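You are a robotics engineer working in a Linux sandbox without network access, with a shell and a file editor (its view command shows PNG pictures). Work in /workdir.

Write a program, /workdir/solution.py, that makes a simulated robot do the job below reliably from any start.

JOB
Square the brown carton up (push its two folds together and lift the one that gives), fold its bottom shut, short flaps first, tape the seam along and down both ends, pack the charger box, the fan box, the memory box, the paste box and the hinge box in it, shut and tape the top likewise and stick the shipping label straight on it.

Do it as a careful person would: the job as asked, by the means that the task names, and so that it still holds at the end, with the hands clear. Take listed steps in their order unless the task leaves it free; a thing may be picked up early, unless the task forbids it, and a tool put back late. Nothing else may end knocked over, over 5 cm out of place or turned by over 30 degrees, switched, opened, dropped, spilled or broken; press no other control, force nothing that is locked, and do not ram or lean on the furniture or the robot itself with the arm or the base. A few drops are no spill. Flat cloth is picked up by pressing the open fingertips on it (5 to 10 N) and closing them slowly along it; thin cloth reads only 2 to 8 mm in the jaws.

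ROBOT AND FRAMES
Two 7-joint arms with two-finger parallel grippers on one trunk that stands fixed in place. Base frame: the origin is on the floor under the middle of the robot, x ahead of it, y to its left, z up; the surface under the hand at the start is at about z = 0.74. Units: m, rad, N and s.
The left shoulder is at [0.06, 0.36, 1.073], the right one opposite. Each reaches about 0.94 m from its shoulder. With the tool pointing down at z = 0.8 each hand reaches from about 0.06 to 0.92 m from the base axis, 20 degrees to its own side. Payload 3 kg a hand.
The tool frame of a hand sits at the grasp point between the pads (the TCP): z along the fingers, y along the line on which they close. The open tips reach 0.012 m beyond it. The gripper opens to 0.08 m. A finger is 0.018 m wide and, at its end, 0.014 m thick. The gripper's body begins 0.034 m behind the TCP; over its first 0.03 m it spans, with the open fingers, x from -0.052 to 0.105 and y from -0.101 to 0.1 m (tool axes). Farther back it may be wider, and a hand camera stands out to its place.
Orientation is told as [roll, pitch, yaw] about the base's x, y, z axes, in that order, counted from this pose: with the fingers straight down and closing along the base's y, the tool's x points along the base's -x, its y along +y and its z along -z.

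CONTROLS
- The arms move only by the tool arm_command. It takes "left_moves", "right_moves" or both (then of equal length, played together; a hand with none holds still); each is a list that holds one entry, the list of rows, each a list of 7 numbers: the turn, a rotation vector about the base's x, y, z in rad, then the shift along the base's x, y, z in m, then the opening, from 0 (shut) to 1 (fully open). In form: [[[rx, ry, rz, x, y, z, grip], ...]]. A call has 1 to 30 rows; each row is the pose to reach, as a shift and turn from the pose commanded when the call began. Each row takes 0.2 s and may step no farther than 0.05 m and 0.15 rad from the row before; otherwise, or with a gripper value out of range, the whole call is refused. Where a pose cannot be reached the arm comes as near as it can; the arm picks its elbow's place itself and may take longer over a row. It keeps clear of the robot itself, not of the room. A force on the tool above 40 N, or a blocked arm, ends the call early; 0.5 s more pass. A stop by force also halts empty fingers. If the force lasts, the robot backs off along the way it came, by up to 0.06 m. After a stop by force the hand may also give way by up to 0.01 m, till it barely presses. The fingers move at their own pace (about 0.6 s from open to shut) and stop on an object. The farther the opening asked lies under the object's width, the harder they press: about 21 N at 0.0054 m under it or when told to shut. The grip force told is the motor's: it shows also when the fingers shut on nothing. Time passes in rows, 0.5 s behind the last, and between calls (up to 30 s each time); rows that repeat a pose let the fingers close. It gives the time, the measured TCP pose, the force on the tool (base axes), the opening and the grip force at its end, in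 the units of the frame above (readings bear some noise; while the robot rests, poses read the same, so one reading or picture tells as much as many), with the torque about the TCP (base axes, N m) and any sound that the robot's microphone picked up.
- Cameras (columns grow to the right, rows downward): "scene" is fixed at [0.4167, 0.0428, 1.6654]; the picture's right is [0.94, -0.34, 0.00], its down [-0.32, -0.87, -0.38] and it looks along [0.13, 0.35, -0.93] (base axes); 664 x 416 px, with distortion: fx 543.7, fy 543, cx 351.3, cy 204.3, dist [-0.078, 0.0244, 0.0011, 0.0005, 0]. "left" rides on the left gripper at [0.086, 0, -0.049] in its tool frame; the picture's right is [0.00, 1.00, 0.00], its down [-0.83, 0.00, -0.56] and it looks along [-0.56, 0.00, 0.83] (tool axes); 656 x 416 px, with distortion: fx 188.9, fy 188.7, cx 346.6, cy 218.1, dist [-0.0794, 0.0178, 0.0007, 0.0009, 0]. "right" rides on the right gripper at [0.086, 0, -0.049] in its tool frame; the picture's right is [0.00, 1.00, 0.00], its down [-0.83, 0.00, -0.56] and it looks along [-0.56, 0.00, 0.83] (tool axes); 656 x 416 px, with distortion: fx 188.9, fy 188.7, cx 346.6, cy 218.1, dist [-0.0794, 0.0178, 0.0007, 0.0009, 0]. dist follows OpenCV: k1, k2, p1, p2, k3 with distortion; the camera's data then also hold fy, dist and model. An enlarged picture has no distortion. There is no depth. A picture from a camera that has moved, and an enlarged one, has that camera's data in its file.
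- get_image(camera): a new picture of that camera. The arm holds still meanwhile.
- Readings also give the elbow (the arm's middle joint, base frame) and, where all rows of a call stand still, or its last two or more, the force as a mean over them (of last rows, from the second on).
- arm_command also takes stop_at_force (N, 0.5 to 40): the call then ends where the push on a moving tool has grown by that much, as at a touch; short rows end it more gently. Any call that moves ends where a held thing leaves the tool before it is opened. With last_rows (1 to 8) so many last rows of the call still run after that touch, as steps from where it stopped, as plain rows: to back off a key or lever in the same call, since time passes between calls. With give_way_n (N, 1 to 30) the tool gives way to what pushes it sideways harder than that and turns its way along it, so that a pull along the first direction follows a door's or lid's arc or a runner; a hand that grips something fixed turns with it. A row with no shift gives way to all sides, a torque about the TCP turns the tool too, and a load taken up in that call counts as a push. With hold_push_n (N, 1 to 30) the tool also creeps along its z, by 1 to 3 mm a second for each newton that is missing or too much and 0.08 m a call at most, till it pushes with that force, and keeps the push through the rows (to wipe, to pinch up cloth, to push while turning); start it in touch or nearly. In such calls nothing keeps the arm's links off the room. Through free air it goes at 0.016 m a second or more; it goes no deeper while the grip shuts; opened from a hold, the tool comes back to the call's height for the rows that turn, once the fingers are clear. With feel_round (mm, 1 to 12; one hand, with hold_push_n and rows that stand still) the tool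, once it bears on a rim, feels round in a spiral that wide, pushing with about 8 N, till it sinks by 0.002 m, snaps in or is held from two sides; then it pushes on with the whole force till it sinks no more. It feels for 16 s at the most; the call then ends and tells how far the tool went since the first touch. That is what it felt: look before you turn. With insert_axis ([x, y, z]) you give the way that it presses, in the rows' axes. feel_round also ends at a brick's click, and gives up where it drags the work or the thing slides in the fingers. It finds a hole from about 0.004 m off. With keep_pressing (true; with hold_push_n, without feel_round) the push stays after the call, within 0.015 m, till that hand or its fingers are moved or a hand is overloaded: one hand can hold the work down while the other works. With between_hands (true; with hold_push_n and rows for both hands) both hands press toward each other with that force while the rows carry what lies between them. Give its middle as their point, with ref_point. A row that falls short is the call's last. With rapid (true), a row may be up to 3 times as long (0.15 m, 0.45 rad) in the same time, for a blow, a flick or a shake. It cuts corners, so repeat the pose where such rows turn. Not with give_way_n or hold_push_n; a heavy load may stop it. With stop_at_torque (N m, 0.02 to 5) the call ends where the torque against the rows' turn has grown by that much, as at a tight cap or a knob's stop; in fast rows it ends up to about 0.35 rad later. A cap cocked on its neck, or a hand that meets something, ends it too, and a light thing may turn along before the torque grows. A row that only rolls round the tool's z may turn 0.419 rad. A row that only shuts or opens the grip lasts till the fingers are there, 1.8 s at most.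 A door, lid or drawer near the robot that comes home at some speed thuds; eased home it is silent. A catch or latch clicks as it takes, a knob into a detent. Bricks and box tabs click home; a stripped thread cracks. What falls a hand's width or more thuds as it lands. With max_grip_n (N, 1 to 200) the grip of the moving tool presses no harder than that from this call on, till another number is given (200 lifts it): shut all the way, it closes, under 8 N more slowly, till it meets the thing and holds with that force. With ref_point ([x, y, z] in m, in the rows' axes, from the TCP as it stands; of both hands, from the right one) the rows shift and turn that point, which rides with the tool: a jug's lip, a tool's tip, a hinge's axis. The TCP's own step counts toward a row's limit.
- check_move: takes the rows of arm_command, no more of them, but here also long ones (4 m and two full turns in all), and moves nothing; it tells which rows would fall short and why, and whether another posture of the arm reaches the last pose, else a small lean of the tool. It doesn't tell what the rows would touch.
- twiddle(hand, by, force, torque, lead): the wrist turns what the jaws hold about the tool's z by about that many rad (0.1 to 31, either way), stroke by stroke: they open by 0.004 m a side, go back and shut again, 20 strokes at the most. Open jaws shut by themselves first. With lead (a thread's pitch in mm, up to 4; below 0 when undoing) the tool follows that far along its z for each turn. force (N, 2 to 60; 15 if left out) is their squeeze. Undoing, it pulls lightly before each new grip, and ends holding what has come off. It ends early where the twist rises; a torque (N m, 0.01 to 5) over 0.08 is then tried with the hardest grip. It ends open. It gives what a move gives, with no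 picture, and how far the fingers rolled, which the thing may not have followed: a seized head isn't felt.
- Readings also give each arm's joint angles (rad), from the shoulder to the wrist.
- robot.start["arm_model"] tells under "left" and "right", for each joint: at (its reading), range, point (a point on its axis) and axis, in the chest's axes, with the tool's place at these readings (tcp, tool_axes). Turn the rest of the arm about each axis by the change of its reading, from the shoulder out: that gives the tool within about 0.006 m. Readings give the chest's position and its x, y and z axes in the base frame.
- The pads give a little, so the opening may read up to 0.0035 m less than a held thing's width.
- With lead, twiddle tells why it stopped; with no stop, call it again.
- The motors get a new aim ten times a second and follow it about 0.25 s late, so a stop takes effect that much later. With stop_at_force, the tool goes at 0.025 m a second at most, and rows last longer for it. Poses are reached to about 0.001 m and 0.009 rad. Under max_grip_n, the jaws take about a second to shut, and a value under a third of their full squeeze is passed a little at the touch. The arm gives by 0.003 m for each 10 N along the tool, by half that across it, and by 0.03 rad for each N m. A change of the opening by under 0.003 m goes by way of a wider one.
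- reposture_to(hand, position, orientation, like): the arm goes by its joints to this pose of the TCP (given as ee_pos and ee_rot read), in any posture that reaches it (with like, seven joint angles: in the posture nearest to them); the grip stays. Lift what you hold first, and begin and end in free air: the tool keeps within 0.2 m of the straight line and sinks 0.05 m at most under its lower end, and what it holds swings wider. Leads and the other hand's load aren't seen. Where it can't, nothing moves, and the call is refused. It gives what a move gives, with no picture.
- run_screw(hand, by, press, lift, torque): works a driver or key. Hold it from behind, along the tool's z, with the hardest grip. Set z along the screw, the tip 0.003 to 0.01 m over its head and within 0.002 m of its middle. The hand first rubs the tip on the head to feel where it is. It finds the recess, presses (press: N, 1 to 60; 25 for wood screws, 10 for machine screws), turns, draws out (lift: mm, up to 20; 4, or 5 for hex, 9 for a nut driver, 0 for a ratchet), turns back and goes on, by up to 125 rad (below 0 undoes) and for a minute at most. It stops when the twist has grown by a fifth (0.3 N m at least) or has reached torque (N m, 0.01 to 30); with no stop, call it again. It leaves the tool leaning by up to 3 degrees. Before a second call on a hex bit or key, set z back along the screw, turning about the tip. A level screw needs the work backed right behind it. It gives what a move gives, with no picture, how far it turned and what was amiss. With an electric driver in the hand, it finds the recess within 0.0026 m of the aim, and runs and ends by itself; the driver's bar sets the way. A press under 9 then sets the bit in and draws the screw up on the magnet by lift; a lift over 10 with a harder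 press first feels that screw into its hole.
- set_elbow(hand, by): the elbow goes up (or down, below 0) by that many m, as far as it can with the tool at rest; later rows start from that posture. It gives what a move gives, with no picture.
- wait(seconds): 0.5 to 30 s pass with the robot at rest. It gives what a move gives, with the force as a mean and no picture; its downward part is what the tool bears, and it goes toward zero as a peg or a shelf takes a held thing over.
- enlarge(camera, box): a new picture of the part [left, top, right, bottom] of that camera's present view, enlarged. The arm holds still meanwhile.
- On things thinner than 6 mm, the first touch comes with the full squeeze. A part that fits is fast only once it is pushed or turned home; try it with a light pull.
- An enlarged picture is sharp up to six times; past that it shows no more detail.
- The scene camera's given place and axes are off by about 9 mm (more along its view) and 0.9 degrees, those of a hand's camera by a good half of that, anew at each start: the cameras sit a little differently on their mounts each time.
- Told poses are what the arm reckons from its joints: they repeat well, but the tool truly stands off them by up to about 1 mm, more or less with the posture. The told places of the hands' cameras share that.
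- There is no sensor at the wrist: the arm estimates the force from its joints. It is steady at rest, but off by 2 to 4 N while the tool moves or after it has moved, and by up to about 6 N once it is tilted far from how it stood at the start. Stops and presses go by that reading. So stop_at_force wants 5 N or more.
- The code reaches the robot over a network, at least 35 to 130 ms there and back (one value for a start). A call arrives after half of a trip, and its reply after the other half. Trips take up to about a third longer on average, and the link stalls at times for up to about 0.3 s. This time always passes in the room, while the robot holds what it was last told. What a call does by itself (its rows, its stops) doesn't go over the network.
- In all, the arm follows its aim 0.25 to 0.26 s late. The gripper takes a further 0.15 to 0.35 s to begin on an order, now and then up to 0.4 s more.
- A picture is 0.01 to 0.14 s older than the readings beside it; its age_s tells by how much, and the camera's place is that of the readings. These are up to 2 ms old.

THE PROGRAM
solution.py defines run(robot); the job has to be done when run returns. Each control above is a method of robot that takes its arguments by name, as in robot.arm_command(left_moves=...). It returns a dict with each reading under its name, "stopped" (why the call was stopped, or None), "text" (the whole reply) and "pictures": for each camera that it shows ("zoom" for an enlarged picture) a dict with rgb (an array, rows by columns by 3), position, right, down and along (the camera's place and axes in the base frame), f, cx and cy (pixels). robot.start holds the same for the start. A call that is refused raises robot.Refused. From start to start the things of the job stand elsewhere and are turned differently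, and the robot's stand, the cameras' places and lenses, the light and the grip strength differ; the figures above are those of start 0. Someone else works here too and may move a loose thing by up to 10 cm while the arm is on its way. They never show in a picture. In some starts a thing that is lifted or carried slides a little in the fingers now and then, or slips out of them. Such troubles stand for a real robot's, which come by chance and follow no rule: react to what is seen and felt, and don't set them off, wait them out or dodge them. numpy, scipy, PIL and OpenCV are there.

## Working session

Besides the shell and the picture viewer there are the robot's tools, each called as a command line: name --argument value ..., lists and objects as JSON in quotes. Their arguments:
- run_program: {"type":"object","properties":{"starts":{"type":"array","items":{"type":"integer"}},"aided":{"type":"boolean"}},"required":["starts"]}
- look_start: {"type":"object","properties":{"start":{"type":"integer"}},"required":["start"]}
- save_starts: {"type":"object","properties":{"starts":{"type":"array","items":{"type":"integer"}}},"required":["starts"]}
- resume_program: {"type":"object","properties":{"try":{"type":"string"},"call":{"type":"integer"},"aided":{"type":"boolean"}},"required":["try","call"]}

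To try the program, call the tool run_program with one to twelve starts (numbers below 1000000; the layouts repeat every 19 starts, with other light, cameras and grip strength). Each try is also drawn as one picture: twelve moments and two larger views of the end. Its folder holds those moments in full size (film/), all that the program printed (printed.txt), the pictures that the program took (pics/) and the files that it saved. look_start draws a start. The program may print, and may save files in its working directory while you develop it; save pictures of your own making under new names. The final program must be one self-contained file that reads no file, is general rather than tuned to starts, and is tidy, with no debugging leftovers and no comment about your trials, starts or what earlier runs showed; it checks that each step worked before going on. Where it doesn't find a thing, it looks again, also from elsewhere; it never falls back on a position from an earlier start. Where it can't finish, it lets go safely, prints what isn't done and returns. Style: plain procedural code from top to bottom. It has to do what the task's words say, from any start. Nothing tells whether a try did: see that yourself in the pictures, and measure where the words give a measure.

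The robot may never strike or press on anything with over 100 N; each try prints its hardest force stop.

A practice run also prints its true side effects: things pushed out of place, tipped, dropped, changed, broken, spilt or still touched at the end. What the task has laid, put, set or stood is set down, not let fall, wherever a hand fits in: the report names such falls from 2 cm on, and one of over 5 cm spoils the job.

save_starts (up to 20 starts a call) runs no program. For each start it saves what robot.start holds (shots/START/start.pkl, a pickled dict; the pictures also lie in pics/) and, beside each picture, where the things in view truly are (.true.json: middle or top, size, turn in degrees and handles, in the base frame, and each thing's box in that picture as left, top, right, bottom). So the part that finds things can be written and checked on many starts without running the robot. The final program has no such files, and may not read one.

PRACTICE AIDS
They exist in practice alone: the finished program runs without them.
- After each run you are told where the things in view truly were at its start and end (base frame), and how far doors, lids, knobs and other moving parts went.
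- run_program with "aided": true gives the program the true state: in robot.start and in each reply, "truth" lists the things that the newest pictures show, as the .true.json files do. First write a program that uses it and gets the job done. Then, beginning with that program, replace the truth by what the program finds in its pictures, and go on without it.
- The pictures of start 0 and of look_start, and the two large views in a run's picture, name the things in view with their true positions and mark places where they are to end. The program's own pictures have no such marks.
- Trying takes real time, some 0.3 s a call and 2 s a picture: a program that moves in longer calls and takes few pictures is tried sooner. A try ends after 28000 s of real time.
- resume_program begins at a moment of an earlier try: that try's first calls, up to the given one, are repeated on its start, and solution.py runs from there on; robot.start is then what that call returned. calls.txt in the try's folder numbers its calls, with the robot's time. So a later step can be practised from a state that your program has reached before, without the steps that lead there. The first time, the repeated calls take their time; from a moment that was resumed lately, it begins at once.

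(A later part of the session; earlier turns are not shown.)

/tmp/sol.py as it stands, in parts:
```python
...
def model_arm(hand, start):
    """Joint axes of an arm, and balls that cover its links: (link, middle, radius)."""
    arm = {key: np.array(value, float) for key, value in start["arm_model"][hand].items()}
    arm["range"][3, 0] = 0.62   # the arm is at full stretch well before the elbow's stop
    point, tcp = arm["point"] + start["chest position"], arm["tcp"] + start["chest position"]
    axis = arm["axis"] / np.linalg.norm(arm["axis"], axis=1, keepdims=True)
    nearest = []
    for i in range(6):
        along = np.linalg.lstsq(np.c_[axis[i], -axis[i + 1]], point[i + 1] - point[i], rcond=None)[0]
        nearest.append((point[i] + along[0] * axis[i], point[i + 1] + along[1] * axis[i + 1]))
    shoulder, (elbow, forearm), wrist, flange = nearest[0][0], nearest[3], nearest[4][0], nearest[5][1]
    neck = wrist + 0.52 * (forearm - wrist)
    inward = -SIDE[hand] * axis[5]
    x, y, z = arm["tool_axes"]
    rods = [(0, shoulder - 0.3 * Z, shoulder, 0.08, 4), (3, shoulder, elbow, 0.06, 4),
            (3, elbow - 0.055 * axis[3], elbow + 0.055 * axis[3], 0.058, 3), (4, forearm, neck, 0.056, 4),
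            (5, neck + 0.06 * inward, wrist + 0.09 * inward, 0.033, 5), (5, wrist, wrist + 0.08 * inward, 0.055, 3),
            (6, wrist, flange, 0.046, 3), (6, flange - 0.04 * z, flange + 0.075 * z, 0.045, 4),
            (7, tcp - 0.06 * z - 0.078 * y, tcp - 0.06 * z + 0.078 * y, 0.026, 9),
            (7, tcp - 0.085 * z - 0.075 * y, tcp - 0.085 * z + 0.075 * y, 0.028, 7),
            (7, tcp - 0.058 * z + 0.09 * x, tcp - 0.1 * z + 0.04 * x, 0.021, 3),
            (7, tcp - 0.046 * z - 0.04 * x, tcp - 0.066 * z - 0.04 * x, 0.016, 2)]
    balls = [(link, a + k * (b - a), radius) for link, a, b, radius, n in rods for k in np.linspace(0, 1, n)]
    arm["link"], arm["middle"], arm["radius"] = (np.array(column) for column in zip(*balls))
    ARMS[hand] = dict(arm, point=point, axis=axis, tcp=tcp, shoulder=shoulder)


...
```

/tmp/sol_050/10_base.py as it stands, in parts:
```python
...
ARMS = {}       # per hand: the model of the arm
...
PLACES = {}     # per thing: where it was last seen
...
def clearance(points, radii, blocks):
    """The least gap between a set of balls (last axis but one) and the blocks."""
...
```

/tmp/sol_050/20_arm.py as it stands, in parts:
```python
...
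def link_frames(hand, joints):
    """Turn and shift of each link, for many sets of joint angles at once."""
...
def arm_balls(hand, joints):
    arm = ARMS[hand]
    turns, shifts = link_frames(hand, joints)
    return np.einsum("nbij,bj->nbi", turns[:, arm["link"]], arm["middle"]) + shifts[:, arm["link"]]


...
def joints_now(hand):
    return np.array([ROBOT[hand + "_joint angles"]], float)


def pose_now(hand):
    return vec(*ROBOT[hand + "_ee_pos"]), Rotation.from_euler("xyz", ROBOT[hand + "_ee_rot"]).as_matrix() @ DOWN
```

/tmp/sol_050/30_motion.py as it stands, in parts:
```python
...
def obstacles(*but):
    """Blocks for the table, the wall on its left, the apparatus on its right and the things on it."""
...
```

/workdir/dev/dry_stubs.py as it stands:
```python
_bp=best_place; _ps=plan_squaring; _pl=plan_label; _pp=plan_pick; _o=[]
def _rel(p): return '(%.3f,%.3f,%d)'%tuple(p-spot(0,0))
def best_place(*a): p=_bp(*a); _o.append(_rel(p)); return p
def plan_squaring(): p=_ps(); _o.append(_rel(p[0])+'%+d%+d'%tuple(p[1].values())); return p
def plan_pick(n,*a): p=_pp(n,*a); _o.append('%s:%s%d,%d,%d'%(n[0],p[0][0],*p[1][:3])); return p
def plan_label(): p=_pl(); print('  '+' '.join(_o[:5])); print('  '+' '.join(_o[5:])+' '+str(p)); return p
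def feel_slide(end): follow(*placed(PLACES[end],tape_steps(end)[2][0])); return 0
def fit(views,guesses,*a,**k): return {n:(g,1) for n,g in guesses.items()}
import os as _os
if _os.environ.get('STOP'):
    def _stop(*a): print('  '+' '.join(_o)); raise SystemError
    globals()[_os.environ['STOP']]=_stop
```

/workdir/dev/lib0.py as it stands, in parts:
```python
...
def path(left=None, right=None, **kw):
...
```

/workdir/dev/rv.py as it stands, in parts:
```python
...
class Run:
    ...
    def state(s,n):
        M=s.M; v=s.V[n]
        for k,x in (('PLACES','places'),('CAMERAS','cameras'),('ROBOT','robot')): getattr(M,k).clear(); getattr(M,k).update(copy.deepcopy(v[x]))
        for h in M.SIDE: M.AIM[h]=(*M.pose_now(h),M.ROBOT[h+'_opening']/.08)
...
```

```bash
cd /workdir && cat dev/lg.sh; cat dev/rv.py; cat dev/build.py
```

```text
#!/bin/bash
# lg.sh RUNGLOB JOB [JOBEND] : log of a job without routine lines
for d in /workdir/runs/$1; do echo "== $(basename $d)"; awk -v a="JOB $2 " -v b="JOB $((${3:-$2}+1)) " 'index($0,a)==1{p=1} index($0,b)==1{p=0} p' $d/log.txt | grep -vE "^    fit |^JOB" | awk '/STOPPED|REFUSED|\[/ || !/prepare:[0-9]+<look|mv prepare/' | sed -e 's/(cpu [0-9.]*)//' -e 's/(the readings are.*measured one//' -e 's/-0\([,)]\)/0\1/g' -e 's/e(0,0,0) //g' -e 's/prepare:[0-9]*<//' | cut -c1-${W:-200} | head -${N:-200}; done
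"""offline replay of a run's views"""
import os; os.environ['OMP_NUM_THREADS']='1'; os.environ['OPENBLAS_NUM_THREADS']='1'
import sys,glob,pickle,copy,types,numpy as np,cv2
np.set_printoptions(precision=3,suppress=True,linewidth=220)
def load():
    src=''.join(open(f).read() for f in sorted(glob.glob('/workdir/dev/sol/*.py'))); M=types.ModuleType('sol'); open('/tmp/sol.py','w').write(src); exec(compile(src,'/tmp/sol.py','exec'),M.__dict__); cv2.setNumThreads(1); return M
class Run:
    def __init__(s,pat,M=None):
        s.d=glob.glob('/workdir/runs/'+pat)[0]; s.D=pickle.load(open(s.d+'/dev.pkl','rb')); s.M=M or load(); s.V={v['n']:v for v in s.D['views']}
        files=sorted(f for f in glob.glob(s.d+'/pics/*.png') if not os.path.basename(f).startswith('000'))[-len(s.V):]
        for v,f in zip(s.D['views'],files): v['file']=f; assert v['camera'] in f or 'zoom' in f,(f,v['camera'])
        for h in s.M.SIDE: s.M.model_arm(h,s.D['start'])
    def state(s,n):
        M=s.M; v=s.V[n]
        for k,x in (('PLACES','places'),('CAMERAS','cameras'),('ROBOT','robot')): getattr(M,k).clear(); getattr(M,k).update(copy.deepcopy(v[x]))
        for h in M.SIDE: M.AIM[h]=(*M.pose_now(h),M.ROBOT[h+'_opening']/.08)
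    def view(s,n):
        M=s.M; v=s.V[n]; s.state(n); p=dict(v['pic'],rgb=cv2.imread(v['file'])[:,:,::-1],n=n)
        M.ROBOT['link']=types.SimpleNamespace(get_image=lambda camera:{'pictures':{camera:p}}); return M.take_view(v['camera'])
    def truth(s,*ns):
        return {t['name']:t for n in ns for t in (s.V[n]['truth'] or [])}
    def carton(s,ns,near):
        """true place of the standing carton (x,y,yaw,skew) from wall centres/inside"""
        T=s.truth(*ns); M=s.M; t=T.get('brown carton inside'); w=[T[k] for k in T if k.endswith(' wall') and 'carton' in k]
        if not t or not w: return None
        lw=w[0]['now'] if 'back' not in w[0]['name'] else 180-w[0]['now']; yaw=near+M.wrap(t['yaw']-near,180); up=t['top'][2]>.87
        skew=(90-lw)*(1 if up else -1); front=M.turn(M.Z,t['yaw'])@M.vec(0,-1,0); sgn=np.sign(front@M.turn(M.Z,yaw)[:,1])
        return M.vec(*M.moved(M.vec(*t['top'][:2],yaw),(-sgn*.075*M.sin(skew),sgn*.075*(1-M.cos(skew)),0)),skew)
def draw(M,v,things,k=2,like=None,crop=None):
    im=np.clip(v['rgb'],0,255).astype(np.uint8)[:,:,::-1]
    if like: im=np.dstack([(127+120*M.likeness(v,like)).astype(np.uint8)]*3)
    im=cv2.resize(im,None,fx=k,fy=k,interpolation=cv2.INTER_CUBIC); im[cv2.resize(v['free'],None,fx=k,fy=k)<.5,1]//=2; pts=[]
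    for i,(n,p) in enumerate(things):
        for part in (M.shape(n,p) if isinstance(n,str) else p):
            h=cv2.convexHull(M.project(v,part).astype(np.float32),returnPoints=False)[:,0]; P=np.vstack([np.linspace(part[a],part[b],6) for a,b in zip(h,np.roll(h,-1))]); q=(M.project(v,P)+.5)*k-.5; pts.append(q)
            cv2.polylines(im,[np.round(q*16).astype(np.int32)],True,((255,255,0),(0,0,255),(0,255,0))[i%3],1,cv2.LINE_AA,4)
    if crop:
        c=(np.vstack(pts).min(0)+np.vstack(pts).max(0))/2; im=cv2.getRectSubPix(im,crop,tuple(np.round(c)+.5))
    return im
"""build.py final | build.py [last=N] [snap=1] [resume=RUNDIR:JOB] [extra=file]"""
import sys,glob,pickle,base64,py_compile
src=''.join(open(f).read() for f in sorted(glob.glob('/workdir/dev/sol/*.py')))
if 'final' not in sys.argv:
    o=dict(a.split('=') for a in sys.argv[1:]); opt={'first':0,'last':int(o.get('last',99)),'snap':int(o.get('snap',1)),'png':int(o.get('png',0))}; state=''
    opt.update(peek=o.get('peek','').split(','),rows=int(o.get('rows',30)),size=float(o.get('size',.55)))
    if 'resume' in o:
        d,j=o['resume'].split(':'); d=glob.glob('/workdir/runs/'+d)[0]; D=pickle.load(open(d+'/dev.pkl','rb')); s=dict(D['states'][int(j)],start=D['start']); opt['first']=int(j)
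        import json,numpy as np
        s['start'].setdefault('scene',{k:np.array(v) for k,v in json.load(open(d+'/pics/000_scene.json')).items()}) if 'scene' not in s['start'] else 0
        state=base64.b64encode(pickle.dumps(s)).decode(); print('resume',d,'call',s['n'],'t',s['ROBOT']['time_s'],open(d+'/calls.txt').read().splitlines()[s['n']-2:s['n']+1])
    src+='\n_OPT = %r\n_STATE = %r\n'%(opt,state)+(open(o['extra']).read() if 'extra' in o else '')+open('/workdir/dev/devtail.py').read()
open('/workdir/solution.py','w').write(src); py_compile.compile('/workdir/solution.py',doraise=True); print(len(src.splitlines()),'lines')
```

```bash
cd /workdir && cat dev/devtail.py; ls runs/050_start27; sed -n '378,392p' runs/050_start27/calls.txt | cut -c1-300; grep -n "^#38[0-3]\|^#37[5-9]" runs/050_start27/log.txt | cut -c1-420
```

```text
# ================================================================ DEV TAIL
import sys as _sys, pickle as _pk, time as _time, copy as _copy, base64 as _b64, traceback as _tb
_LOG = open('log.txt', 'w'); _D = {'n': 0, 'job': -1, 'states': {}, 'views': [], 'truth': {}, 'finds': []}
_LOW = ('call', 'follow', 'travel', 'set_grip', '<listcomp>', '<lambda>', '<dictcomp>', 'run', '_w', '_m', '_where', '<genexpr>', '_job', 'succeeds')
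def _log(*a): print(*a, file=_LOG, flush=True)
def _f(v, k=1, d=0): return '(' + ','.join('%.*f' % (d, x * k) for x in v) + ')'
def _pl(p): return '(%.4f,%.4f' % tuple(p[:2]) + ''.join(',%.1f' % x for x in p[2:] if abs(x) > .1 or x == 0 or x == p[2]) + ')'
def _where():
    f = _sys._getframe(); st = []
    while f:
        if f.f_globals is globals() and f.f_code.co_name not in _LOW: st.append('%s:%d' % (f.f_code.co_name, f.f_lineno - f.f_code.co_firstlineno))
        f = f.f_back
    return st
class _Stop(BaseException): pass
class _Proxy:
    def __init__(s, robot): s._r = robot; s.Refused = robot.Refused; s.start = robot.start
    def __getattr__(s, name):
        def _m(**kw):
            st = _where(); w = '<'.join(st[:3 if st and st[0].startswith(('prepare', 'take_view')) else 1])
            try: r = getattr(s._r, name)(**kw)
            except s.Refused as e:
                _log('  REFUSED', name, kw.get('hand', ''), w, str(e)[:300]); raise
            _D['n'] += 1
            for t in r.get('truth') or []: _D['truth'][t['name']] = dict(t, n=_D['n'])
            if name in ('get_image', 'enlarge'):
                p = next(iter(r['pictures'].values()))
                _D['views'].append({'n': _D['n'], 'camera': kw['camera'], 'where': w, 'truth': r.get('truth'), 'places': _copy.deepcopy(PLACES), 'cameras': _copy.deepcopy(CAMERAS),
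                    'png': cv2.imencode('.png', np.asarray(p['rgb'], np.uint8))[1].tobytes() if _OPT.get('png') else None,
                    'pic': {k: v for k, v in p.items() if k != 'rgb'}, 'robot': {k: v for k, v in ROBOT.items() if k not in ('link', 'pictures', 'truth', 'text')}})
                p['n'] = _D['n']
                return r
            o = '#%d t%.0f %s %s' % (_D['n'], r['time_s'], {'arm_command': 'mv', 'reposture_to': 'rp'}.get(name, name), w)
            for h in SIDE:
                if h + '_moves' in kw or name == 'wait':
                    e = np.array(r[h + '_ee_pos']) - AIM[h][0] - (kw[h + '_moves'][0][-1][3:6] if name != 'wait' else 0)
                    o += ' |%s e%s F%s o%.1f' % (h[0], _f(e, 1000), _f(r[h + '_force']), r[h + '_opening'] * 1000)
            if 'hand' in kw: o += ' %s q%s' % (kw['hand'][0], _f(r[kw['hand'] + '_joint angles'], 1, 1)) + ' dq%.2f' % np.abs(np.array(r[kw['hand'] + '_joint angles']) - kw.get('like', 0)).max()
            if r['stopped']: o += ' STOPPED ' + str(r['stopped'])[:200]
            for k in r:
                if not any(x in k for x in ('_ee_', '_force', 'torque', 'opening', 'joint', 'elbow', 'chest', 'truth', 'pictures', 'text', 'time_s', 'stopped', 'stops so', 'mean force', 'hardest press')): o += ' [%s: %s]' % (k, str(r[k])[:200])
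            if _peeking(st) and 'right_moves' in kw: o += ' T' + _f(r['right_ft_torque'], 1, 1) + ' g%.0f' % r['right_grasp_force']
            _log(o)
            if _peeking(st) and not st[0].startswith('prepare'):
                ROBOT.update(r); _peek()
            return r
        return _m
def _peeking(st): return any(x.split(':')[0] in _OPT.get('peek', ()) for x in st[:1])
def _peek(size=None):
    c = _D['scene']; p = PLACES.get('bottom', PLACES.get('top', PLACES.get('flat'))); d = vec(p[0], p[1], .9) - c['position']; z = d @ c['along']; size = size or _OPT.get('size', .55)
    u, v, w = c['cx'] + c['f'] * (d @ c['right']) / z, c['cy'] + c['f'] * (d @ c['down']) / z, c['f'] * size / z / 2
    try: ROBOT['link'].enlarge(camera='scene', box=[int(max(0, u - w)), int(max(0, v - .7 * w)), int(min(663, u + w)), int(min(415, v + .7 * w))])
    except ROBOT['link'].Refused: ROBOT['link'].get_image(camera='scene')
    T = {k: t for k, t in _D['truth'].items() if t['n'] == _D['n']}; o = '       peek'
    for k in ('brown carton inside', 'brown carton', 'brown carton back wall'):
        if k in T: t = T[k]; o += ' %s%s %s' % (k[13:], _f(t.get('top', t.get('centre')), 1000), t.get('yaw', '')); break
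    for h in [h for h in SIDE if 'red tape gun' in T and .01 < ROBOT[h + '_opening'] < .03]:
        t = T['red tape gun']; p, R = pose_now(h); o += ' gun in tool %s h%s' % (_f((t['centre'] - p) @ R, 1000), _f((t['handles'][0] - p) @ R, 1000))
    _log(o, _flaps())
_follow = follow
def follow(*a, **k):
    global ROWS
    ROWS = _OPT.get('rows', 30) if _peeking(_where()) else 30
    return _follow(*a, **k)
def _true(name):
    T = _D['truth']; k = {'gun': 'red tape gun', 'label': 'shipping label', 'leaflet': 'carton leaflet'}.get(name, name + ' box')
    if name in ('flat', 'bottom', 'top'):
        t = T.get('brown carton inside')
        if not t: return None
        a = t['yaw'] + 90
        if name == 'flat': return vec(t['top'][0] + .04 * cos(a) + .075 * sin(a), t['top'][1] + .04 * sin(a) - .075 * cos(a), a), t['n']
        return vec(*t['top'][:2], t['yaw']), t['n']
    if k not in T: return None
    t = T[k]; p = vec(*t['centre'][:2], t['yaw'] + 90 * (name in ('label', 'leaflet')))
    return (moved(p, -.0965 * X) if name == 'leaflet' else p), t['n']
def _cmp(name):
    t = _true(name); p = PLACES[name]
    return '%s %s' % (name, _pl(p)) + ('' if t is None else ' ERR%s %.1f%s' % (_f(p[:2] - t[0][:2], 1000), wrap(p[2] - t[0][2], 90 if name == 'fan' else 180), '' if _D['n'] - t[1] < 8 else ' (old)'))
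def _flaps():
    T = _D['truth']
    return ' '.join('%s=%.0f' % (''.join(w[0] for w in k.split()[2:]), t['now']) for k, t in sorted(T.items()) if 'now' in t and 'carton' in k and _D['n'] - t['n'] < 3)
def _hook(name, after):
    f = globals()[name]
    def _w(*a, **k):
        t = _time.process_time(); r = f(*a, **k); _log('   ', name, after(r, *a), '(cpu %.1f)' % (_time.process_time() - t)); return r
    globals()[name] = _w
def _fitted(r, views, guesses, *a):
    _D['finds'].append({'views': [v.get('n') for v in views], 'guesses': guesses, 'result': r})
    return ' '.join('%s q%.0f' % (n, 100 * v[1]) for n, v in r.items())
def _brief(r): return str([_pl(x) if isinstance(x, np.ndarray) and x.ndim == 1 and len(x) > 2 else x for x in (r if isinstance(r, tuple) else [r])])[:160]
_hook('fit', _fitted)
_hook('locate', lambda r, name, *a: '%s %s %s' % (r, _cmp(name), _flaps() if name in HINGE else ''))
_hook('survey', lambda r: '\n      '.join([''] + [_cmp(n) for n in PLACES] + ['%s mount %s %s table %s' % (h, _f(c['mount'][:3], 1000), _f(c['mount'][3:], 1, 1), _f(c['table'], 1, 2)) for h, c in CAMERAS.items()]))
_hook('shows', lambda r, views, name, *a: '%s %.2f' % (name, r))
for _n in ('best_place', 'plan_squaring', 'plan_pick', 'plan_label'): _hook(_n, lambda r, *a: _brief(r))
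def _save(): _pk.dump({k: _D[k] for k in ('states', 'views', 'finds', 'start')}, open('dev.pkl', 'wb'))
_succeeds = succeeds
def _job(title, f, *a):
    _D['job'] += 1; j = _D['job']
    if j < _OPT['first']: return True
    if j == _OPT['first'] and _STATE:
        s = _pk.loads(_b64.b64decode(_STATE)); _D['n'] = s['n']
        for k in ('PLACES', 'CAMERAS', 'AIM', 'ROBOT', 'LIFTED', 'TAPED'): globals()[k].update(s.get(k, {}))
        if len(PLACES.get('gun', ())) == 3: PLACES['gun'] = vec(*PLACES['gun'], 0)
        if '_patch' in globals(): _patch()
    _D['states'][j] = _copy.deepcopy({'n': _D['n'], 'PLACES': PLACES, 'CAMERAS': CAMERAS, 'AIM': AIM, 'LIFTED': LIFTED, 'TAPED': TAPED, 'ROBOT': {k: v for k, v in ROBOT.items() if k not in ('link', 'pictures', 'truth', 'text')}})
    if j > _OPT['last']: raise _Stop
    _log('JOB', j, f.__name__, a, 'at call', _D['n']); ok = _succeeds(title, f, *a)
    if _OPT.get('snap'): ROBOT['link'].get_image(camera='scene'); _log('    END', j, _flaps())
    return ok
succeeds = _job
_run, _let_go = run, let_go
def let_go():
    _log('TROUBLE', '<'.join(f.name for f in _tb.extract_tb(_sys.exc_info()[2])[:1:-1]), str(_sys.exc_info()[1])[:150]); ROBOT['link'].get_image(camera='scene'); [ROBOT['link'].get_image(camera=h) for h in SIDE]; _let_go()
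def run(robot):
    p = _Proxy(robot)
    _D['now'] = robot.start
    if _STATE: p.start = _pk.loads(_b64.b64decode(_STATE))['start']
    _D['start'] = {k: v for k, v in p.start.items() if k not in ('pictures', 'truth', 'text')}
    _D['scene'] = _D['start']['scene'] = p.start.get('scene') or {k: np.array(v) for k, v in p.start['pictures']['scene'].items() if k != 'rgb'}
    try: _run(p); _log('RETURNED job', _D['job'])
    except _Stop: _log('STOPPED AS ASKED')
    except Exception: _log('CRASH', _tb.format_exc()[-1200:])
    finally: _save()
calls.txt
dev.pkl
film
film.png
log.txt
pics
printed.txt
solution.py
378 815.9 s arm_command
379 816.0 s get_image
380 816.0 s get_image
381 821.3 s reposture_to
382 822.1 s arm_command
383 824.8 s reposture_to
384 824.9 s get_image
385 825.0 s get_image
386 825.0 s get_image
387 826.6 s wait
388 827.5 s arm_command
389 828.5 s arm_command
390 829.5 s arm_command
391 830.3 s arm_command
392 832.7 s reposture_to
463:#376 t812 rp prepare:16<look:3<stick_label:2 l q(0.1,-0.3,0.0,2.3,0.0,1.4,0.1) dq0.01
464:#377 t815 rp prepare:16<look:3<stick_label:2 r q(0.5,-0.1,0.1,2.1,0.1,1.4,0.5) dq0.10
465:#378 t816 mv prepare:21<look:3<stick_label:2 |l e(-0,0,0) F(-1,-0,0) o80.0 |r e(0,0,-0) F(0,-1,0) o80.0
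470:#381 t821 rp prepare:16<park:1<take_label:6 r q(0.1,-0.6,0.0,2.4,0.0,1.4,-1.5) dq0.01
471:#382 t822 mv prepare:21<park:1<take_label:6 |r e(0,0,-0) F(2,-0,-1) o80.0
472:#383 t825 rp prepare:16<take_label:7<stick_label:5 l q(0.8,-0.0,-1.0,2.4,0.7,1.1,-0.4) dq1.42 STOPPED stopped (left hand): the force on the tool passed its limit at 40 N (the readings are from after the stop); the commanded pose is now the measured one [the left wrist leant on something, up to 17 N: ]
```

```bash
cd /workdir && cat dev/dry2.py
```

```text
"""dry run of dev/sol on layouts with stubbed perception: dry2.py 0,1,2 [v] [jobs substring]"""
import os; os.environ['OMP_NUM_THREADS']='1'; os.environ['OPENBLAS_NUM_THREADS']='1'
import sys,glob,pickle,time,inspect,traceback; sys.path.insert(0,'/workdir/dev')
import numpy as np, warnings; warnings.simplefilter('ignore')
from truth import TRUTH
from multiprocessing import Pool
np.set_printoptions(precision=2,suppress=True,linewidth=220)
def source(): return ''.join(open(f).read() for f in sorted(glob.glob('/workdir/dev/sol/*.py')))
def load():
    import types; M=types.ModuleType('sol'); open('/tmp/sol.py','w').write(source()); exec(compile(source(),'/tmp/sol.py','exec'),M.__dict__); M.cv2.setNumThreads(1); return M
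LOW=('call','follow','prepare','travel','set_grip','<listcomp>','<lambda>','run')
class Fake:
    class Refused(Exception): pass
    def __init__(s,M,layout,verbose):
        s.M=M; s.start=pickle.load(open('/workdir/shots/%d/start.pkl'%layout,'rb')); s.verbose=verbose; s.t=0; s.n=0; s.W={}; s.out=[]
        s.q={h:np.array([s.start[h+'_joint angles']],float) for h in M.SIDE}; s.cmd={h:(np.array(s.start[h+'_ee_pos']),M.DOWN) for h in M.SIDE}; s.g={h:1. for h in M.SIDE}
    def where(s):
        f=sys._getframe(); st=[]
        while f:
            if f.f_code.co_filename=='/tmp/sol.py' and f.f_code.co_name not in LOW: st.append((f.f_code.co_name,f.f_locals,f.f_lineno))
            f=f.f_back
        return st
    def reply(s):
        M=s.M; r={'stopped':None,'time_s':s.t,'heard':'rip, snap' if not s.verbose else 'rip'}; st=s.where(); fn=st[0][0] if st else ''
        for h in s.q:
            p,R=s.cmd[h]; o=s.g[h]*.08
            if o==0: o={'move_carton':.003,**{k:.022 for k in ('take_gun','run_tape','stick_on_wall','lay_gun','tape_shut','turn_gun_over')}}.get(fn,M.PLACES[st[0][1]['name']][4] if fn in('pick','put_in') and st[0][1]['name'] in M.PLACES else 0)
            r.update({h+'_ee_pos':list(p),h+'_ee_rot':list(M.Rotation.from_matrix(R@M.DOWN).as_euler('xyz')),h+'_joint angles':list(s.q[h][0]),h+'_force':[0,8*M.SIDE[h],0],h+'_opening':o})
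        return r
    def check(s,tag=''):
        M=s.M; st=s.where(); key=(st[0][0]+':'+str(st[0][1].get('end',st[0][1].get('name',st[0][1].get('kind',''))))[:3]) if st else '-'
        if s.verbose: key+=':%d'%st[0][2]
        W=s.W.setdefault(key+tag,{})
        def put(k,v,lim):
            if v<lim and v<W.get(k,9): W[k]=v
        B={h:M.arm_balls(h,s.q[h])[0] for h in s.q}
        for h in B:
            a=M.ARMS[h]; m=np.minimum(s.q[h][0]-a['range'][:,0],a['range'][:,1]-s.q[h][0]); put(h[0]+'.q%d'%(m.argmin()+1),m.min(),.08)
            if 'table' not in M.PLACES: continue
            fixed=M.obstacles(*[n for n in M.PLACES if n!='table']); obs={'table':fixed[:1],'wall':fixed[1:2],'equip':fixed[2:]}
            for n in M.PLACES:
                if n not in('table','label','packing') and not (n=='gun' and s.g['right']==0 and h=='right') and not(st and n==st[0][1].get('name')): obs[n]=M.obstacles(*[k for k in M.PLACES if k!=n])
            for n,b in obs.items():
                for part,sel in (('arm',(a['link']>0)&(a['link']<7)),('hand',a['link']==7)):
                    if part=='hand' and n in M.HINGE and not key.startswith(('pick','put_in','take_gun','look','park','lay_gun','take_label')) and not tag: continue
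                    if n in('flat',*M.HINGE) and key.startswith(('stand_up','turn_over','move_c','draw_flat','push_f')) and not tag: continue
                    put('%s.%s/%s'%(h[0],part,n),float(M.clearance(B[h][sel],a['radius'][sel],b)),.012 if part=='arm' else .006)
            far,near=a['link']>=5,a['link']==0; put(h[0]+'.self',M.ball_gap(B[h][far],a['radius'][far],B[h][near],a['radius'][near]),.03)
        put('arms',M.ball_gap(B['left'],M.ARMS['left']['radius'],B['right'],M.ARMS['right']['radius']),.03)
    def arm_command(s,left_moves=None,right_moves=None,**kw):
        M=s.M; Rot=M.Rotation; s.n+=1; mv={h:np.array(m[0]) for h,m in (('left',left_moves),('right',right_moves)) if m}; base=dict(s.cmd)
        for h,m in mv.items():
            d=np.diff(np.vstack([np.zeros(6),m[:,:6]]),axis=0); Rs=Rot.from_rotvec(np.vstack([np.zeros(3),m[:,:3]]))
            assert not(len(m)>30 or np.linalg.norm(d[:,3:],axis=1).max()>.05 or (Rs[1:]*Rs[:-1].inv()).magnitude().max()>.15 or m[:,6].min()<0 or m[:,6].max()>1),'rows'
        N=len(next(iter(mv.values())))
        for i in range(N):
            for h,m in mv.items():
                p=base[h][0]+m[i,3:6]; R=Rot.from_rotvec(m[i,:3]).as_matrix()@base[h][1]; s.g[h]=m[i,6]
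                s.q[h],e=M.solve_joints(h,s.q[h],p,R,4); s.cmd[h]=(p,R)
                if e[0]>0.003: W=s.W.setdefault('<'.join(x[0] for x in s.where()[:2])+str(s.where()[0][1].get('end',''))+' SHORT',{}); W[h]=max(W.get(h,0),e[0])
            if (N-1-i)%3==0: s.check()
            s.t+=.2
        s.t+=.7; return s.reply()
    def reposture_to(s,hand,position,orientation,like):
        M=s.M; s.n+=1; R=M.Rotation.from_euler('xyz',orientation).as_matrix()@M.DOWN; p=np.array(position); q0=s.q[hand]
        q,e=M.solve_joints(hand,np.array([like]),p,R,20)
        for k in np.linspace(0,1,8)[1:]: s.q[hand]=q0+(q-q0)*k; s.check('~')
        if s.verbose: s.out.append('   %s %s q %s'%(s.where()[0][0],hand,q[0]))
        s.cmd[hand]=(p,R); s.t+=1+abs(q-q0).max(); return s.reply()
    def wait(s,seconds): s.n+=1; s.t+=seconds; return s.reply()
def truth_places(M,layout):
    T=TRUTH[layout]; v=M.vec; P={'table':v(T['gun'][0]+.148,T['gun'][1]+.301,0)}
    P['leaflet']=M.moved(v(*T['leaflet']),(-.0965,0,0)) if 'leaflet' in T else P['table']+(.105,0,0)
    P.update(gun=v(*T['gun'],0),label=v(*T['label'],.075),feeder=v(*T['label'],.075),flat=v(*T['flat']))
    for n in M.BOXES: P[n]=v(*T[n],*M.BOXES[n])
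    return P
def one(layout):
    M=load(); R=Fake(M,layout,'v' in sys.argv[2:]); t=time.time()
    def survey():
        M.PLACES.update(truth_places(M,layout))
        for pose in M.LOOKS[1:]+M.LOOKS[:1]: M.look(*pose)
    M.survey=survey; M.take_view=lambda *a,**k:None; M.locate=lambda *a,**k:True; M.shows=lambda *a,**k:0; M.print=lambda *a:R.out.append(str(a[0])[:150])
    exec(open('/workdir/dev/dry_stubs.py').read(),M.__dict__)
    try: M.run(R)
    except SystemError: pass
    except Exception: R.out.append(traceback.format_exc()[-900:])
    o=['  %s: %s'%(k,' '.join('%s %.0f'%(n,v*1000) for n,v in W.items())) for k,W in R.W.items() if W and not any(x in k for x in os.environ.get('HIDE','@').split(','))]
    return '\n'.join(['== %d: %d calls, %.0f s sim, cpu %.0f'%(layout,R.n,R.t,time.time()-t)]+o+[x for x in R.out if 'The carton is packed' not in x])
if __name__=='__main__':
    L=range(19) if sys.argv[1]=='all' else [int(x) for x in sys.argv[1].split(',')]
    with Pool(2) as P: print('\n'.join(P.map(one,L,1)))
```

```bash
cd /workdir && cat > /tmp/a.py <<'E'
import sys; sys.path.insert(0,'/workdir/dev')
from rv import *
R=Run('050_start27'); M=R.M; R.state(384)
print({k:v for k,v in M.PLACES.items()})
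q0=np.array([0.1,-0.3,0.0,2.3,0.0,1.4,0.1]); q1=np.array([1.8,0.8,-1.7,2.8,2.2,0.4,-0.2]); a=M.ARMS['left']
print(M.joints_now('left'),M.pose_now('left')[0])
def rep(q):
    B=M.arm_balls('left',q[None])[0]; t,s=M.link_frames('left',q[None]); tcp=t[0,7]@a['tcp']+s[0,7]
    fixed=M.obstacles(*[n for n in M.PLACES if n!='table']); obs={'table':fixed[:1],'wall':fixed[1:2]}
    for n in ('leaflet','top','feeder'): obs[n]=M.obstacles(*[k for k in M.PLACES if k!=n])
    print(tcp,(t[0,7]@a['tool_axes'][2]),{n:round(float(M.clearance(B,a['radius'],b))*1000) for n,b in obs.items()})
for k in np.linspace(0,1,11): rep(q0+k*(q1-q0))
rep(M.joints_now('left')[0])
print([R.V[n]['file'] for n in (384,385,386)])
E
python3 /tmp/a.py
```

```text
{'table': array([0.7  , 0.159, 0.   ]), 'leaflet': array([0.815, 0.033, 5.616]), 'gun': array([ 0.556, -0.163,  9.956,  0.   ]), 'label': array([  0.55 ,   0.443, -11.965,   0.075]), 'feeder': array([  0.55 ,   0.443, -11.965,   0.075]), 'top': array([ 0.493,  0.1  , 11.963, -0.139, 77.397, 76.632, 71.153, 73.419]), 'packing': array([ 0.435,  0.129, 90.   ])}
[[ 0.829 -0.012 -1.026  2.4    0.745  1.119 -0.358]] [0.509 0.346 0.967]
[0.459 0.32  1.092] [-0.254  0.025 -0.967] {'table': 212, 'wall': 80, 'leaflet': 410, 'top': 286, 'feeder': 303}
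[0.461 0.279 1.034] [-0.326 -0.208 -0.922] {'table': 212, 'wall': 73, 'leaflet': 375, 'top': 228, 'feeder': 237}
[0.46  0.248 0.98 ] [-0.354 -0.386 -0.852] {'table': 212, 'wall': 79, 'leaflet': 350, 'top': 166, 'feeder': 177}
[0.459 0.233 0.928] [-0.326 -0.505 -0.799] {'table': 182, 'wall': 95, 'leaflet': 331, 'top': 117, 'feeder': 136}
[0.457 0.237 0.88 ] [-0.247 -0.559 -0.792] {'table': 135, 'wall': 114, 'leaflet': 317, 'top': 88, 'feeder': 112}
[0.455 0.26  0.841] [-0.131 -0.542 -0.83 ] {'table': 101, 'wall': 114, 'leaflet': 296, 'top': 69, 'feeder': 81}
[0.456 0.3   0.818] [ 0.011 -0.453 -0.891] {'table': 84, 'wall': 97, 'leaflet': 290, 'top': 91, 'feeder': 45}
[0.459 0.35  0.817] [ 0.17  -0.302 -0.938] {'table': 85, 'wall': 84, 'leaflet': 304, 'top': 116, 'feeder': 44}
[0.462 0.4   0.841] [ 0.337 -0.111 -0.935] {'table': 103, 'wall': 81, 'leaflet': 336, 'top': 146, 'feeder': 77}
[0.463 0.442 0.887] [ 0.499  0.086 -0.862] {'table': 135, 'wall': 60, 'leaflet': 381, 'top': 181, 'feeder': 125}
[0.456 0.471 0.947] [ 0.636  0.259 -0.727] {'table': 174, 'wall': 40, 'leaflet': 423, 'top': 219, 'feeder': 154}
[0.509 0.346 0.967] [-0.063 -0.643 -0.763] {'table': 200, 'wall': 4, 'leaflet': 339, 'top': 231, 'feeder': 130}
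['/workdir/runs/050_start27/pics/423_scene.png', '/workdir/runs/050_start27/pics/424_left.png', '/workdir/runs/050_start27/pics/425_right.png']
```

```bash
cd /workdir && cat dev/ed.py dev/dry_stubs.py; grep -n "for other in SIDE if other\|travel(" dev/sol/*.py; cat dev/sol/50_carton.py
```

```text
import glob
def sub(a,b,n=1):
    fs=[f for f in sorted(glob.glob('/workdir/dev/sol/*.py')) if a in open(f).read()]
    assert len(fs)==1,(fs,a[:80]); s=open(fs[0]).read(); assert n==0 or s.count(a)==n,(s.count(a),a[:80]); open(fs[0],'w').write(s.replace(a,b))
def func(name,text):
    """replace top-level function name by text ('' deletes)"""
    import re
    for f in sorted(glob.glob('/workdir/dev/sol/*.py')):
        s=open(f).read(); m=re.search(r'^def %s\(.*?(?=\n\n\n|\n\Z)'%name,s,re.S|re.M)
        if m:
            t=text.strip('\n'); open(f,'w').write(s[:m.start()]+t+s[m.end():] if t else s[:m.start()].rstrip('\n')+s[m.end():]); return
    raise KeyError(name)
_bp=best_place; _ps=plan_squaring; _pl=plan_label; _pp=plan_pick; _o=[]
def _rel(p): return '(%.3f,%.3f,%d)'%tuple(p-spot(0,0))
def best_place(*a): p=_bp(*a); _o.append(_rel(p)); return p
def plan_squaring(): p=_ps(); _o.append(_rel(p[0])+'%+d%+d'%tuple(p[1].values())); return p
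def plan_pick(n,*a): p=_pp(n,*a); _o.append('%s:%s%d,%d,%d'%(n[0],p[0][0],*p[1][:3])); return p
def plan_label(): p=_pl(); print('  '+' '.join(_o[:5])); print('  '+' '.join(_o[5:])+' '+str(p)); return p
def feel_slide(end): follow(*placed(PLACES[end],tape_steps(end)[2][0])); return 0
def fit(views,guesses,*a,**k): return {n:(g,1) for n,g in guesses.items()}
import os as _os
if _os.environ.get('STOP'):
    def _stop(*a): print('  '+' '.join(_o)); raise SystemError
    globals()[_os.environ['STOP']]=_stop
dev/sol/30_motion.py:169:def travel(hand, pose, joints, stages):
dev/sol/30_motion.py:210:                travel(hand, steps[0][hand], tracks[hand][0], stages)
dev/sol/60_pack.py:56:    park(*[other for other in SIDE if other != hand])
dev/sol/70_label.py:57:        park(*[other for other in SIDE if other != hand])


# ---------------------------------------------------------------- setting the carton up

def fold_pose(side, camera, point, lean, rise=0, dip=0):
    """A hand whose fingertips' edge pushes on a fold at a point, its camera outward (1) or inward (-1).

    Rise turns the hand from upright to level, and dip lifts its wrist from there.
    """
    tool = turn(Y, rise) @ turn(X, -side * lean) @ axes(-Z, camera * side * Y)
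    tool = turn(np.cross(Z, tool[:, 2]), dip) @ tool
    return point - tool @ (-0.009 * camera, 0, TIP), tool, 0.05


def squaring_steps(place, cameras, fine=True):
    """The steps that push the folds together, lift one, open the carton, stand it up and leave it."""
    def lying(gap, height, opened=2, speed=0.2):
        left = vec(FOLD_GRIP, sum(INNER) / 2 + gap, CARD + height)
        right = left + vec(0, -INNER[0] - INNER[1] * cos(opened) - 2 * gap, INNER[1] * sin(opened))
        return placed(place, {"left": fold_pose(1, cameras[1], left, 8), "right": fold_pose(-1, cameras[-1], right, 10),
                              "speed": speed})[0]

    def held(x, y, yaw, height, opened, tilt, lean, rise, dip):
        span = np.hypot(INNER[0] + INNER[1] * cos(opened), INNER[1] * sin(opened))
        half = span / 2 - np.interp(opened, (24, 90, 130), (0.004, 0.002, 0))
        frame = turn(Y, rise) @ turn(X, -tilt)
        return placed((x, y, yaw), both(lambda side: fold_pose(
            side, cameras[side], height * Z + frame @ (FOLD_GRIP, side * half, 0), lean, rise, dip)))[0]

    x, y, _ = standing_spot(place)
    keys = np.array([(*moved(place, 0.0065 * Y), 0.034, 24, 9.7, 9, 0, 0), (place[0], y - 0.02, 0, 0.14, 30, 9, 18, 0, 0),
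                     (x, y - 0.03, 0, 0.21, 75, -5, 62, 0, 0), (x, y - 0.02, 0, 0.2, 80, -5, 64, 90, 0),
                     (x, y, 0, 0.126, 138, -12, 66, 90, 15), (x, y, 0, 0.123, 120, -12, 66, 90, 15),
                     (x, y, 0, 0.123, 68, -12, 66, 90, 20), (x, y, 0, 0.2, 55, -12, 66, 85, 20),
                     (x, y, 0, 0.36, 55, -12, 40, 30, 0)])
    sweeps = [[held(*key) for key in np.linspace(first, last, count if fine else 4)[1:]]
              for first, last, count in zip(keys, keys[1:], (13, 21, 26, 21, 11, 21, 3, 5))]
    squeeze = [lying(0.008, 0.17), lying(0.008, 0.08), lying(0.008, 0.005, speed=0.1), lying(0.008, 0, speed=0.004),
               lying(-0.004, 0, speed=0.015), *[lying(-0.004, 0, opened) for opened in (3, 4, 5, 6, 8, 10, 12, 15, 18, 21, 24)]]
    return squeeze, sum(sweeps[:4], []), sum(sweeps[4:], [])


def standing_spot(flat):
    return spot(np.clip(flat[0] - spot(0.01, 0)[0], 0.07, 0.11), -0.06)


def plan_squaring():
    """Where the flat carton and the hands have most room, and which way each hand's camera is to face."""
    places = [spot(*place) for place in itertools.product((0.05, 0.08, 0.11), np.arange(-0.1, 0.03, 0.02), (0, -12))]
    costs = np.array([8 * lack(room_around(place, FLAT), 0.02) + 10 * distance(place, spot(0.08, -0.04))
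                      + 0.04 * abs(place[2]) for place in places])
    blocks, strain = obstacles("flat"), {}
    for camera in (1, -1):
        trials = [squaring_steps(place, {1: camera, -1: camera}, fine=False) for place in places]
        for hand, side in SIDE.items():
            paths = [[step[hand] for step in squeeze[:3] + swing + leave] for squeeze, swing, leave in trials]
            strain[side, camera] = postures(hand, paths, blocks)[0].min(1) + [
                8 * lack(hand_room(path, blocks)[0].min(), 0.018) for path in paths]
    best = np.argmin(costs + sum(np.minimum(strain[side, 1], strain[side, -1]) for side in (1, -1)))
    return places[best], {side: min((1, -1), key=lambda camera: strain[side, camera][best]) for side in (1, -1)}


def draw_flat(goal):
    """Draws the flat carton over the table with two fingertips; tells whether it came to the goal."""
    def pressing(place, height, speed):
        step = {"left": fingertip(vec(0.04, 0.085, height), Z, turn(X, -15) @ turn(Y, 15) @ DOWN, 0),
                "right": fingertip(vec(-0.03, -0.135, height + 0.002), Z, turn(X, 10) @ DOWN, 0)}
        return placed(place, dict(step, speed=speed))[0]

    for _ in range(TRIES):
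        place = PLACES["flat"]
        prepare(pressing(place, 0.16, 0.2), pressing(place, 0.01, 0.2), pressing(goal, 0.01, 0.2), pressing(goal, 0.15, 0.2))
        if not locate("flat", [take_view(hand) for hand in SIDE]):
            find("flat")
        if distance(place, PLACES["flat"]) < 0.015:
            break
    place = PLACES["flat"]
    between = place + (goal - place) * (0.8, 0.5, 0.4)
    follow(pressing(place, 0.02, 0.12), pressing(place, 0.0055, 0.015), pressing(between, 0.0055, 0.06),
           pressing(goal, 0.0055, 0.06), pressing(goal, 0.15, 0.2))
    PLACES["flat"] = goal
    find("flat")
    return distance(goal, PLACES["flat"]) < 0.015 and abs(PLACES["flat"][2] - goal[2]) < 5


def stand_up(cameras):
    """Pushes the folds together, lifts the one that gives, and stands the opened carton bottom up."""
    squeeze, swing, leave = squaring_steps(PLACES["flat"], cameras)
    prepare(*squeeze, *swing, *leave, but=["flat"])
    follow(*squeeze)
    if not 3 < push("right", Y) < 25:
        follow(*squeeze[::-1])
        return False
    follow(*swing)
    call("wait", seconds=10)
    follow(*leave)
    PLACES["bottom"] = vec(*standing_spot(PLACES.pop("flat"))[:2], 40, 0, 0, 0, 0, 0)
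    return True


def square_up():
    goal, cameras = plan_squaring()
    for _ in range(TRIES + 1):
        if draw_flat(goal) and stand_up(cameras):
            return
    raise Trouble("the carton does not open")


# ---------------------------------------------------------------- moving the standing carton

def best_place(places, stages):
    """The place where the carton has room and the arms can best do its stages of steps; the first is preferred."""
    costs = np.array([20 * lack(room_around(place, INNER), 0.03) + 15 * distance(place, places[0])
                      + 0.03 * abs(place[2] - places[0][2]) for place in places])
    for trials in zip(*map(stages, places)):
        costs += effort(trials, *HINGE) / 2
    return places[costs.argmin()]


def work_spot(end):
    """Where to fold and tape an end of the carton."""
    def stages(place):
        taping = placed(place, *tape)
        return [placed(place, *short[:2], *short[5::3]), placed(place, *long[1::8]), placed(place, *carry),
                [{**taping[0], **gun_lift("right", PLACES["gun"], 0)[-1]}, *taping]]

    short, long = (steps(end, 38 * (end == "top"))[0] for steps in (short_flap_steps, long_flap_steps))
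    tape, carry = sum(tape_steps(end), []), pinch_steps(end, -30) if end == "top" else clasp_approach()
    places = itertools.product((0.14, 0.115, 0.16, 0.18, 0.2), (-0.06, -0.1, -0.025), (0, 12, 18, 24))
    return best_place([spot(*place) for place in places], stages)


def pinch_steps(end, angle):
    """Steps that take two flaps between the fingers: the bottom's long ones, or the top's short ones at that angle."""
    def long(side, lift):
        return vec(side * 0.07, side * HALF["long"], HINGE[end]["long"] + 0.058 + lift), turn(Y, side * 12) @ DOWN, 0.5

    def short(side, angle, opening, lift=0):
        point = vec(side * (HALF["short"] - 0.062 * sin(angle)), 0, HINGE[end]["short"] + 0.062 * cos(angle) + lift)
        return point, axes(-vec(side * sin(22), 0, cos(22)), side * Y), opening

    if end == "bottom":
        return [both(long, 0.09), both(long, 0)]
    return [both(short, min(angle, -12), 0.7, 0.11), both(short, min(angle, -12), 0.7), both(short, -22, 0.3)]


def move_carton(end, goal):
    """Carries the carton by two flaps to the goal, unless it stands there; gives the last views of it."""
    def gripping(place, lift, opening):
        return placed(place, {hand: shifted(steps[-1][hand], lift * Z, opening) for hand in SIDE})[0]

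    for _ in range(TRIES + 1):
        views = find(end)
        place = PLACES[end]
        if distance(place, goal) < 0.016 and abs(place[2] - goal[2]) < 6:
            return views
        steps = pinch_steps(end, place[4:6].mean())
        shares = (1 - cos(np.linspace(0, 180, 10 + int(abs(goal[2] - place[2]) / 5)))) / 2
        take = placed(place, *steps) + [gripping(place, 0, 0)] * 3
        carry = [gripping(place[:3] + share * (goal - place[:3]), 0.005, 0) for share in shares] + [gripping(goal, 0, 0)] * 2
        leave = [gripping(goal, 0, 0.5)] * 3 + placed(goal, *pinch_steps(end, (place[4:6].mean() - 22) / 2)[-2::-1])
        prepare(*take, *carry, *leave, but=[end])
        follow(*take)
        if all(0.001 < ROBOT[hand + "_opening"] < 0.008 for hand in SIDE):
            follow(*carry, *leave)
            PLACES[end] = vec(*goal, *place[3:])
        else:
            follow(*take[::-1])
    raise Trouble("the carton does not come to its place")


def clasp_step(height, angle, lean, gap, speed=0.2):
    """Both hands with their open fingertips that far from the long walls of the carton, which is turned by angle."""
    return both(lambda side: fingertip(vec(0, side * (HALF["long"] + CARD / 2 + gap), height), side * Y,
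                                       turn(Y, angle) @ axes(-vec(0, side * cos(lean), sin(lean)), -Z), 1), speed=speed)


def clasp_approach():
    return [clasp_step(CLASP_HEIGHT + lift, 0, lean, gap)
            for lift, lean, gap in ((0.14, 55, 0.04), (0.08, 38, 0.03), (0.02, 20, 0.02), (0, 20, 0.01))]


def turn_over(goal):
    """Takes the carton between both hands by its long walls and sets it down on its bottom."""
    def clasping(place, *arguments):
        return placed(place, clasp_step(*arguments))[0]

    place, squeeze = PLACES["bottom"][:3], -0.004
    middle = vec(place[0], spot(0, -0.115)[1], 0)
    quarters = (0.25, 0.5, 0.75, 1)
    take = placed(place, *clasp_approach()) + [clasping(place, CLASP_HEIGHT, 0, 20, squeeze, 0.015)]
    swing = [clasping(place, CLASP_HEIGHT + 0.04, 0, 16, squeeze),
             *[clasping(place + k * (middle - place), 0.15 + 0.05 * k, 0, 16 - 16 * k * k, squeeze) for k in quarters],
             *[clasping(middle, 0.2, 180 * k, 0, squeeze) for k in quarters],
             *[clasping(middle + k * (goal - middle), 0.2 - 0.13 * k, 180, -28 * k, squeeze) for k in quarters],
             clasping(goal, 0.06, 180, -28, squeeze, 0.015), clasping(goal, 0.06, 180, -28, 0.008, 0.02),
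             clasping(goal, 0.1, 180, -34, 0.025), clasping(goal, 0.26, 180, -60, 0.05)]
    prepare(*take, *swing, but=["bottom"])
    follow(*take)
    if push("left", -Y) + push("right", Y) < 6:
        follow(*take[::-1])
    else:
        follow(*swing)
        PLACES["top"] = vec(*goal, -PLACES.pop("bottom")[3], 0, 0, 0, 0)


# ---------------------------------------------------------------- flaps

def flap_pose(side, end, kind, angle, face, radius, lean, opening, lift=0, out=0):
    """A hand whose fingertip lies on a flap's outer face (1) or inner face (-1), at a radius from its hinge."""
    outward = side * (X if kind == "short" else Y)
    tool = axes(-sin(lean) * outward - cos(lean) * Z, side * Y)
    normal = face * (cos(angle) * outward + sin(angle) * Z)
    point = ((HALF[kind] + out - radius * sin(angle)) * outward + (HINGE[end][kind] + lift + radius * cos(angle)) * Z
             + CARD / 2 * normal)
    return fingertip(point, normal, tool, opening, np.sign(-outward @ tool[:, 1]) if kind == "short" else 0)


def short_flap_steps(end, spread):
    def pose(side, angle, lift=0, out=0):
        return flap_pose(side, end, "short", angle, 1, np.interp(angle, (60, 130), (0.047, 0.035)),
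                         np.interp(angle, (-20, 30, 90, 150), (8, 20, 20, 14)), np.clip(0.7 + angle / 60, 0, 1), lift, out)

    out = 0.01 + FLAP * sin(spread)
    fold = [both(pose, angle) for angle in np.linspace(-20, 151, 16)]
    return ([both(pose, -20, 0.09, out), both(pose, -20, -0.01, out), *fold],
            [both(pose, 125), both(pose, 90), both(pose, 80, 0.1)])


def long_flap_steps(end, spread):
    def pose(side, angle, lift=0, out=0):
        return flap_pose(side, end, "long", angle, 1, np.interp(angle, (45, 75), (0.06, 0.038)),
                         np.interp(angle, (-20, 0, 60), (15, 25, 45)), 0.4, lift, out)

    out = 0.005 + FLAP * sin(spread)
    fold = [both(pose, angle) for angle in (*range(-20, 91, 5), 94, 98)]
    return ([both(pose, -20, 0.09, out), both(pose, -20, -0.02, out), *fold],
            [both(pose, 90), both(pose, 70), both(pose, 45), both(pose, 20, 0.08)])


def spread_steps(kind, angle):
    def pose(side, angle, lift=0):
        lean = np.interp(angle, (-80, -25), (0 if kind == "short" else 12, 24))
        return flap_pose(side, "top", kind, angle, -1, np.interp(angle, (-70, -30), (0.059, 0.065)), lean, 0.5, lift)

    bend = [both(pose, now) for now in np.linspace(angle + 12, SPREAD[kind], 9)]
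    return [both(pose, angle + 12, 0.09), *bend], [both(pose, -60), both(pose, -40, 0.01), both(pose, -40, 0.1)]


def flaps_show(views, end, kind, angle):
    """How much of a flap of that kind shows at that angle, from 0 to 1."""
    place = PLACES[end].copy()
    place[FLAPS[kind]] = angle
    parts = shape(end, place)
    walls = np.vstack(parts[:4])
    behind = [walls, *parts[FLAPS["long"]]] if kind == "short" else [walls]
    return max(shows(views, end, [flap], behind) for flap in parts[FLAPS[kind]])


def fold_short_flaps(end):
    """Folds the short flaps far in and holds them till their creases keep them level."""
    move_carton(end, work_spot(end))
    for _ in range(TRIES):
        fold, leave = short_flap_steps(end, max(-PLACES[end][FLAPS["short"]].min(), 0))
        push_flaps(end, fold, 22, leave)
        PLACES[end][FLAPS["short"]] = 90
        if flaps_show(find(end), end, "short", 0) < 0.45:
            return
    PLACES[end][FLAPS["short"]] = 0
    raise Trouble("the short flaps do not stay down")


def fold_shut(end):
    """Folds the short flaps, then the long ones, which stay leaning in till they are taped."""
    if PLACES[end][FLAPS["short"]].min() < AJAR:
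        fold_short_flaps(end)
    else:
        find(end)
    fold, leave = long_flap_steps(end, max(-PLACES[end][FLAPS["long"]].min(), 0))
    require(push_flaps(end, fold, 10, leave) < 0.004, "the long flaps do not shut")
    PLACES[end][FLAPS["long"]] = AJAR


def push_flaps(end, bend, seconds, leave):
    """Bends two flaps, holds them and leaves; tells how far above the first step of leaving the hands were held."""
    bend, leave = placed(PLACES[end], *bend), placed(PLACES[end], *leave)
    prepare(*bend, *leave)
    follow(*bend)
    call("wait", seconds=seconds)
    gap = max(pose_now(hand)[0][2] - leave[0][hand][0][2] for hand in SIDE)
    follow(*leave)
    return gap


def spread_flaps(kind):
    bend, leave = spread_steps(kind, PLACES["top"][FLAPS[kind]].max())
    push_flaps("top", bend, 1, leave)
    PLACES["top"][FLAPS[kind]] = SPREAD[kind] / 2


def open_for_packing():
    """Stands the carton on its taped bottom, crosswise, with its flaps spread out of the hands' way."""
    places = list(itertools.product((0.085, 0.1, 0.12), (-0.03, -0.055, -0.08, -0.01)))
    pinch, (long, short) = pinch_steps("top", -22), (spread_steps(kind, 0)[0][::3] for kind in ("long", "short"))
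    goal = best_place([spot(*place) for place in places], lambda place: [
        placed(place, clasp_step(0.06, 180, -28, 0.01)), placed(place, *long), placed(place, *pinch)])
    for _ in range(TRIES):
        if "bottom" in PLACES:
            find("bottom")
            turn_over(goal)
    require("top" in PLACES, "the carton cannot be held")
    find("top")
    if PLACES["top"][FLAPS["long"]].max() > -30:
        spread_flaps("long")
    PLACES["packing"] = best_place([spot(*place, 90) for place in places], lambda place: [placed(place, *pinch, *short)])
    move_carton("top", PLACES["packing"])
    spread_flaps("short")
```

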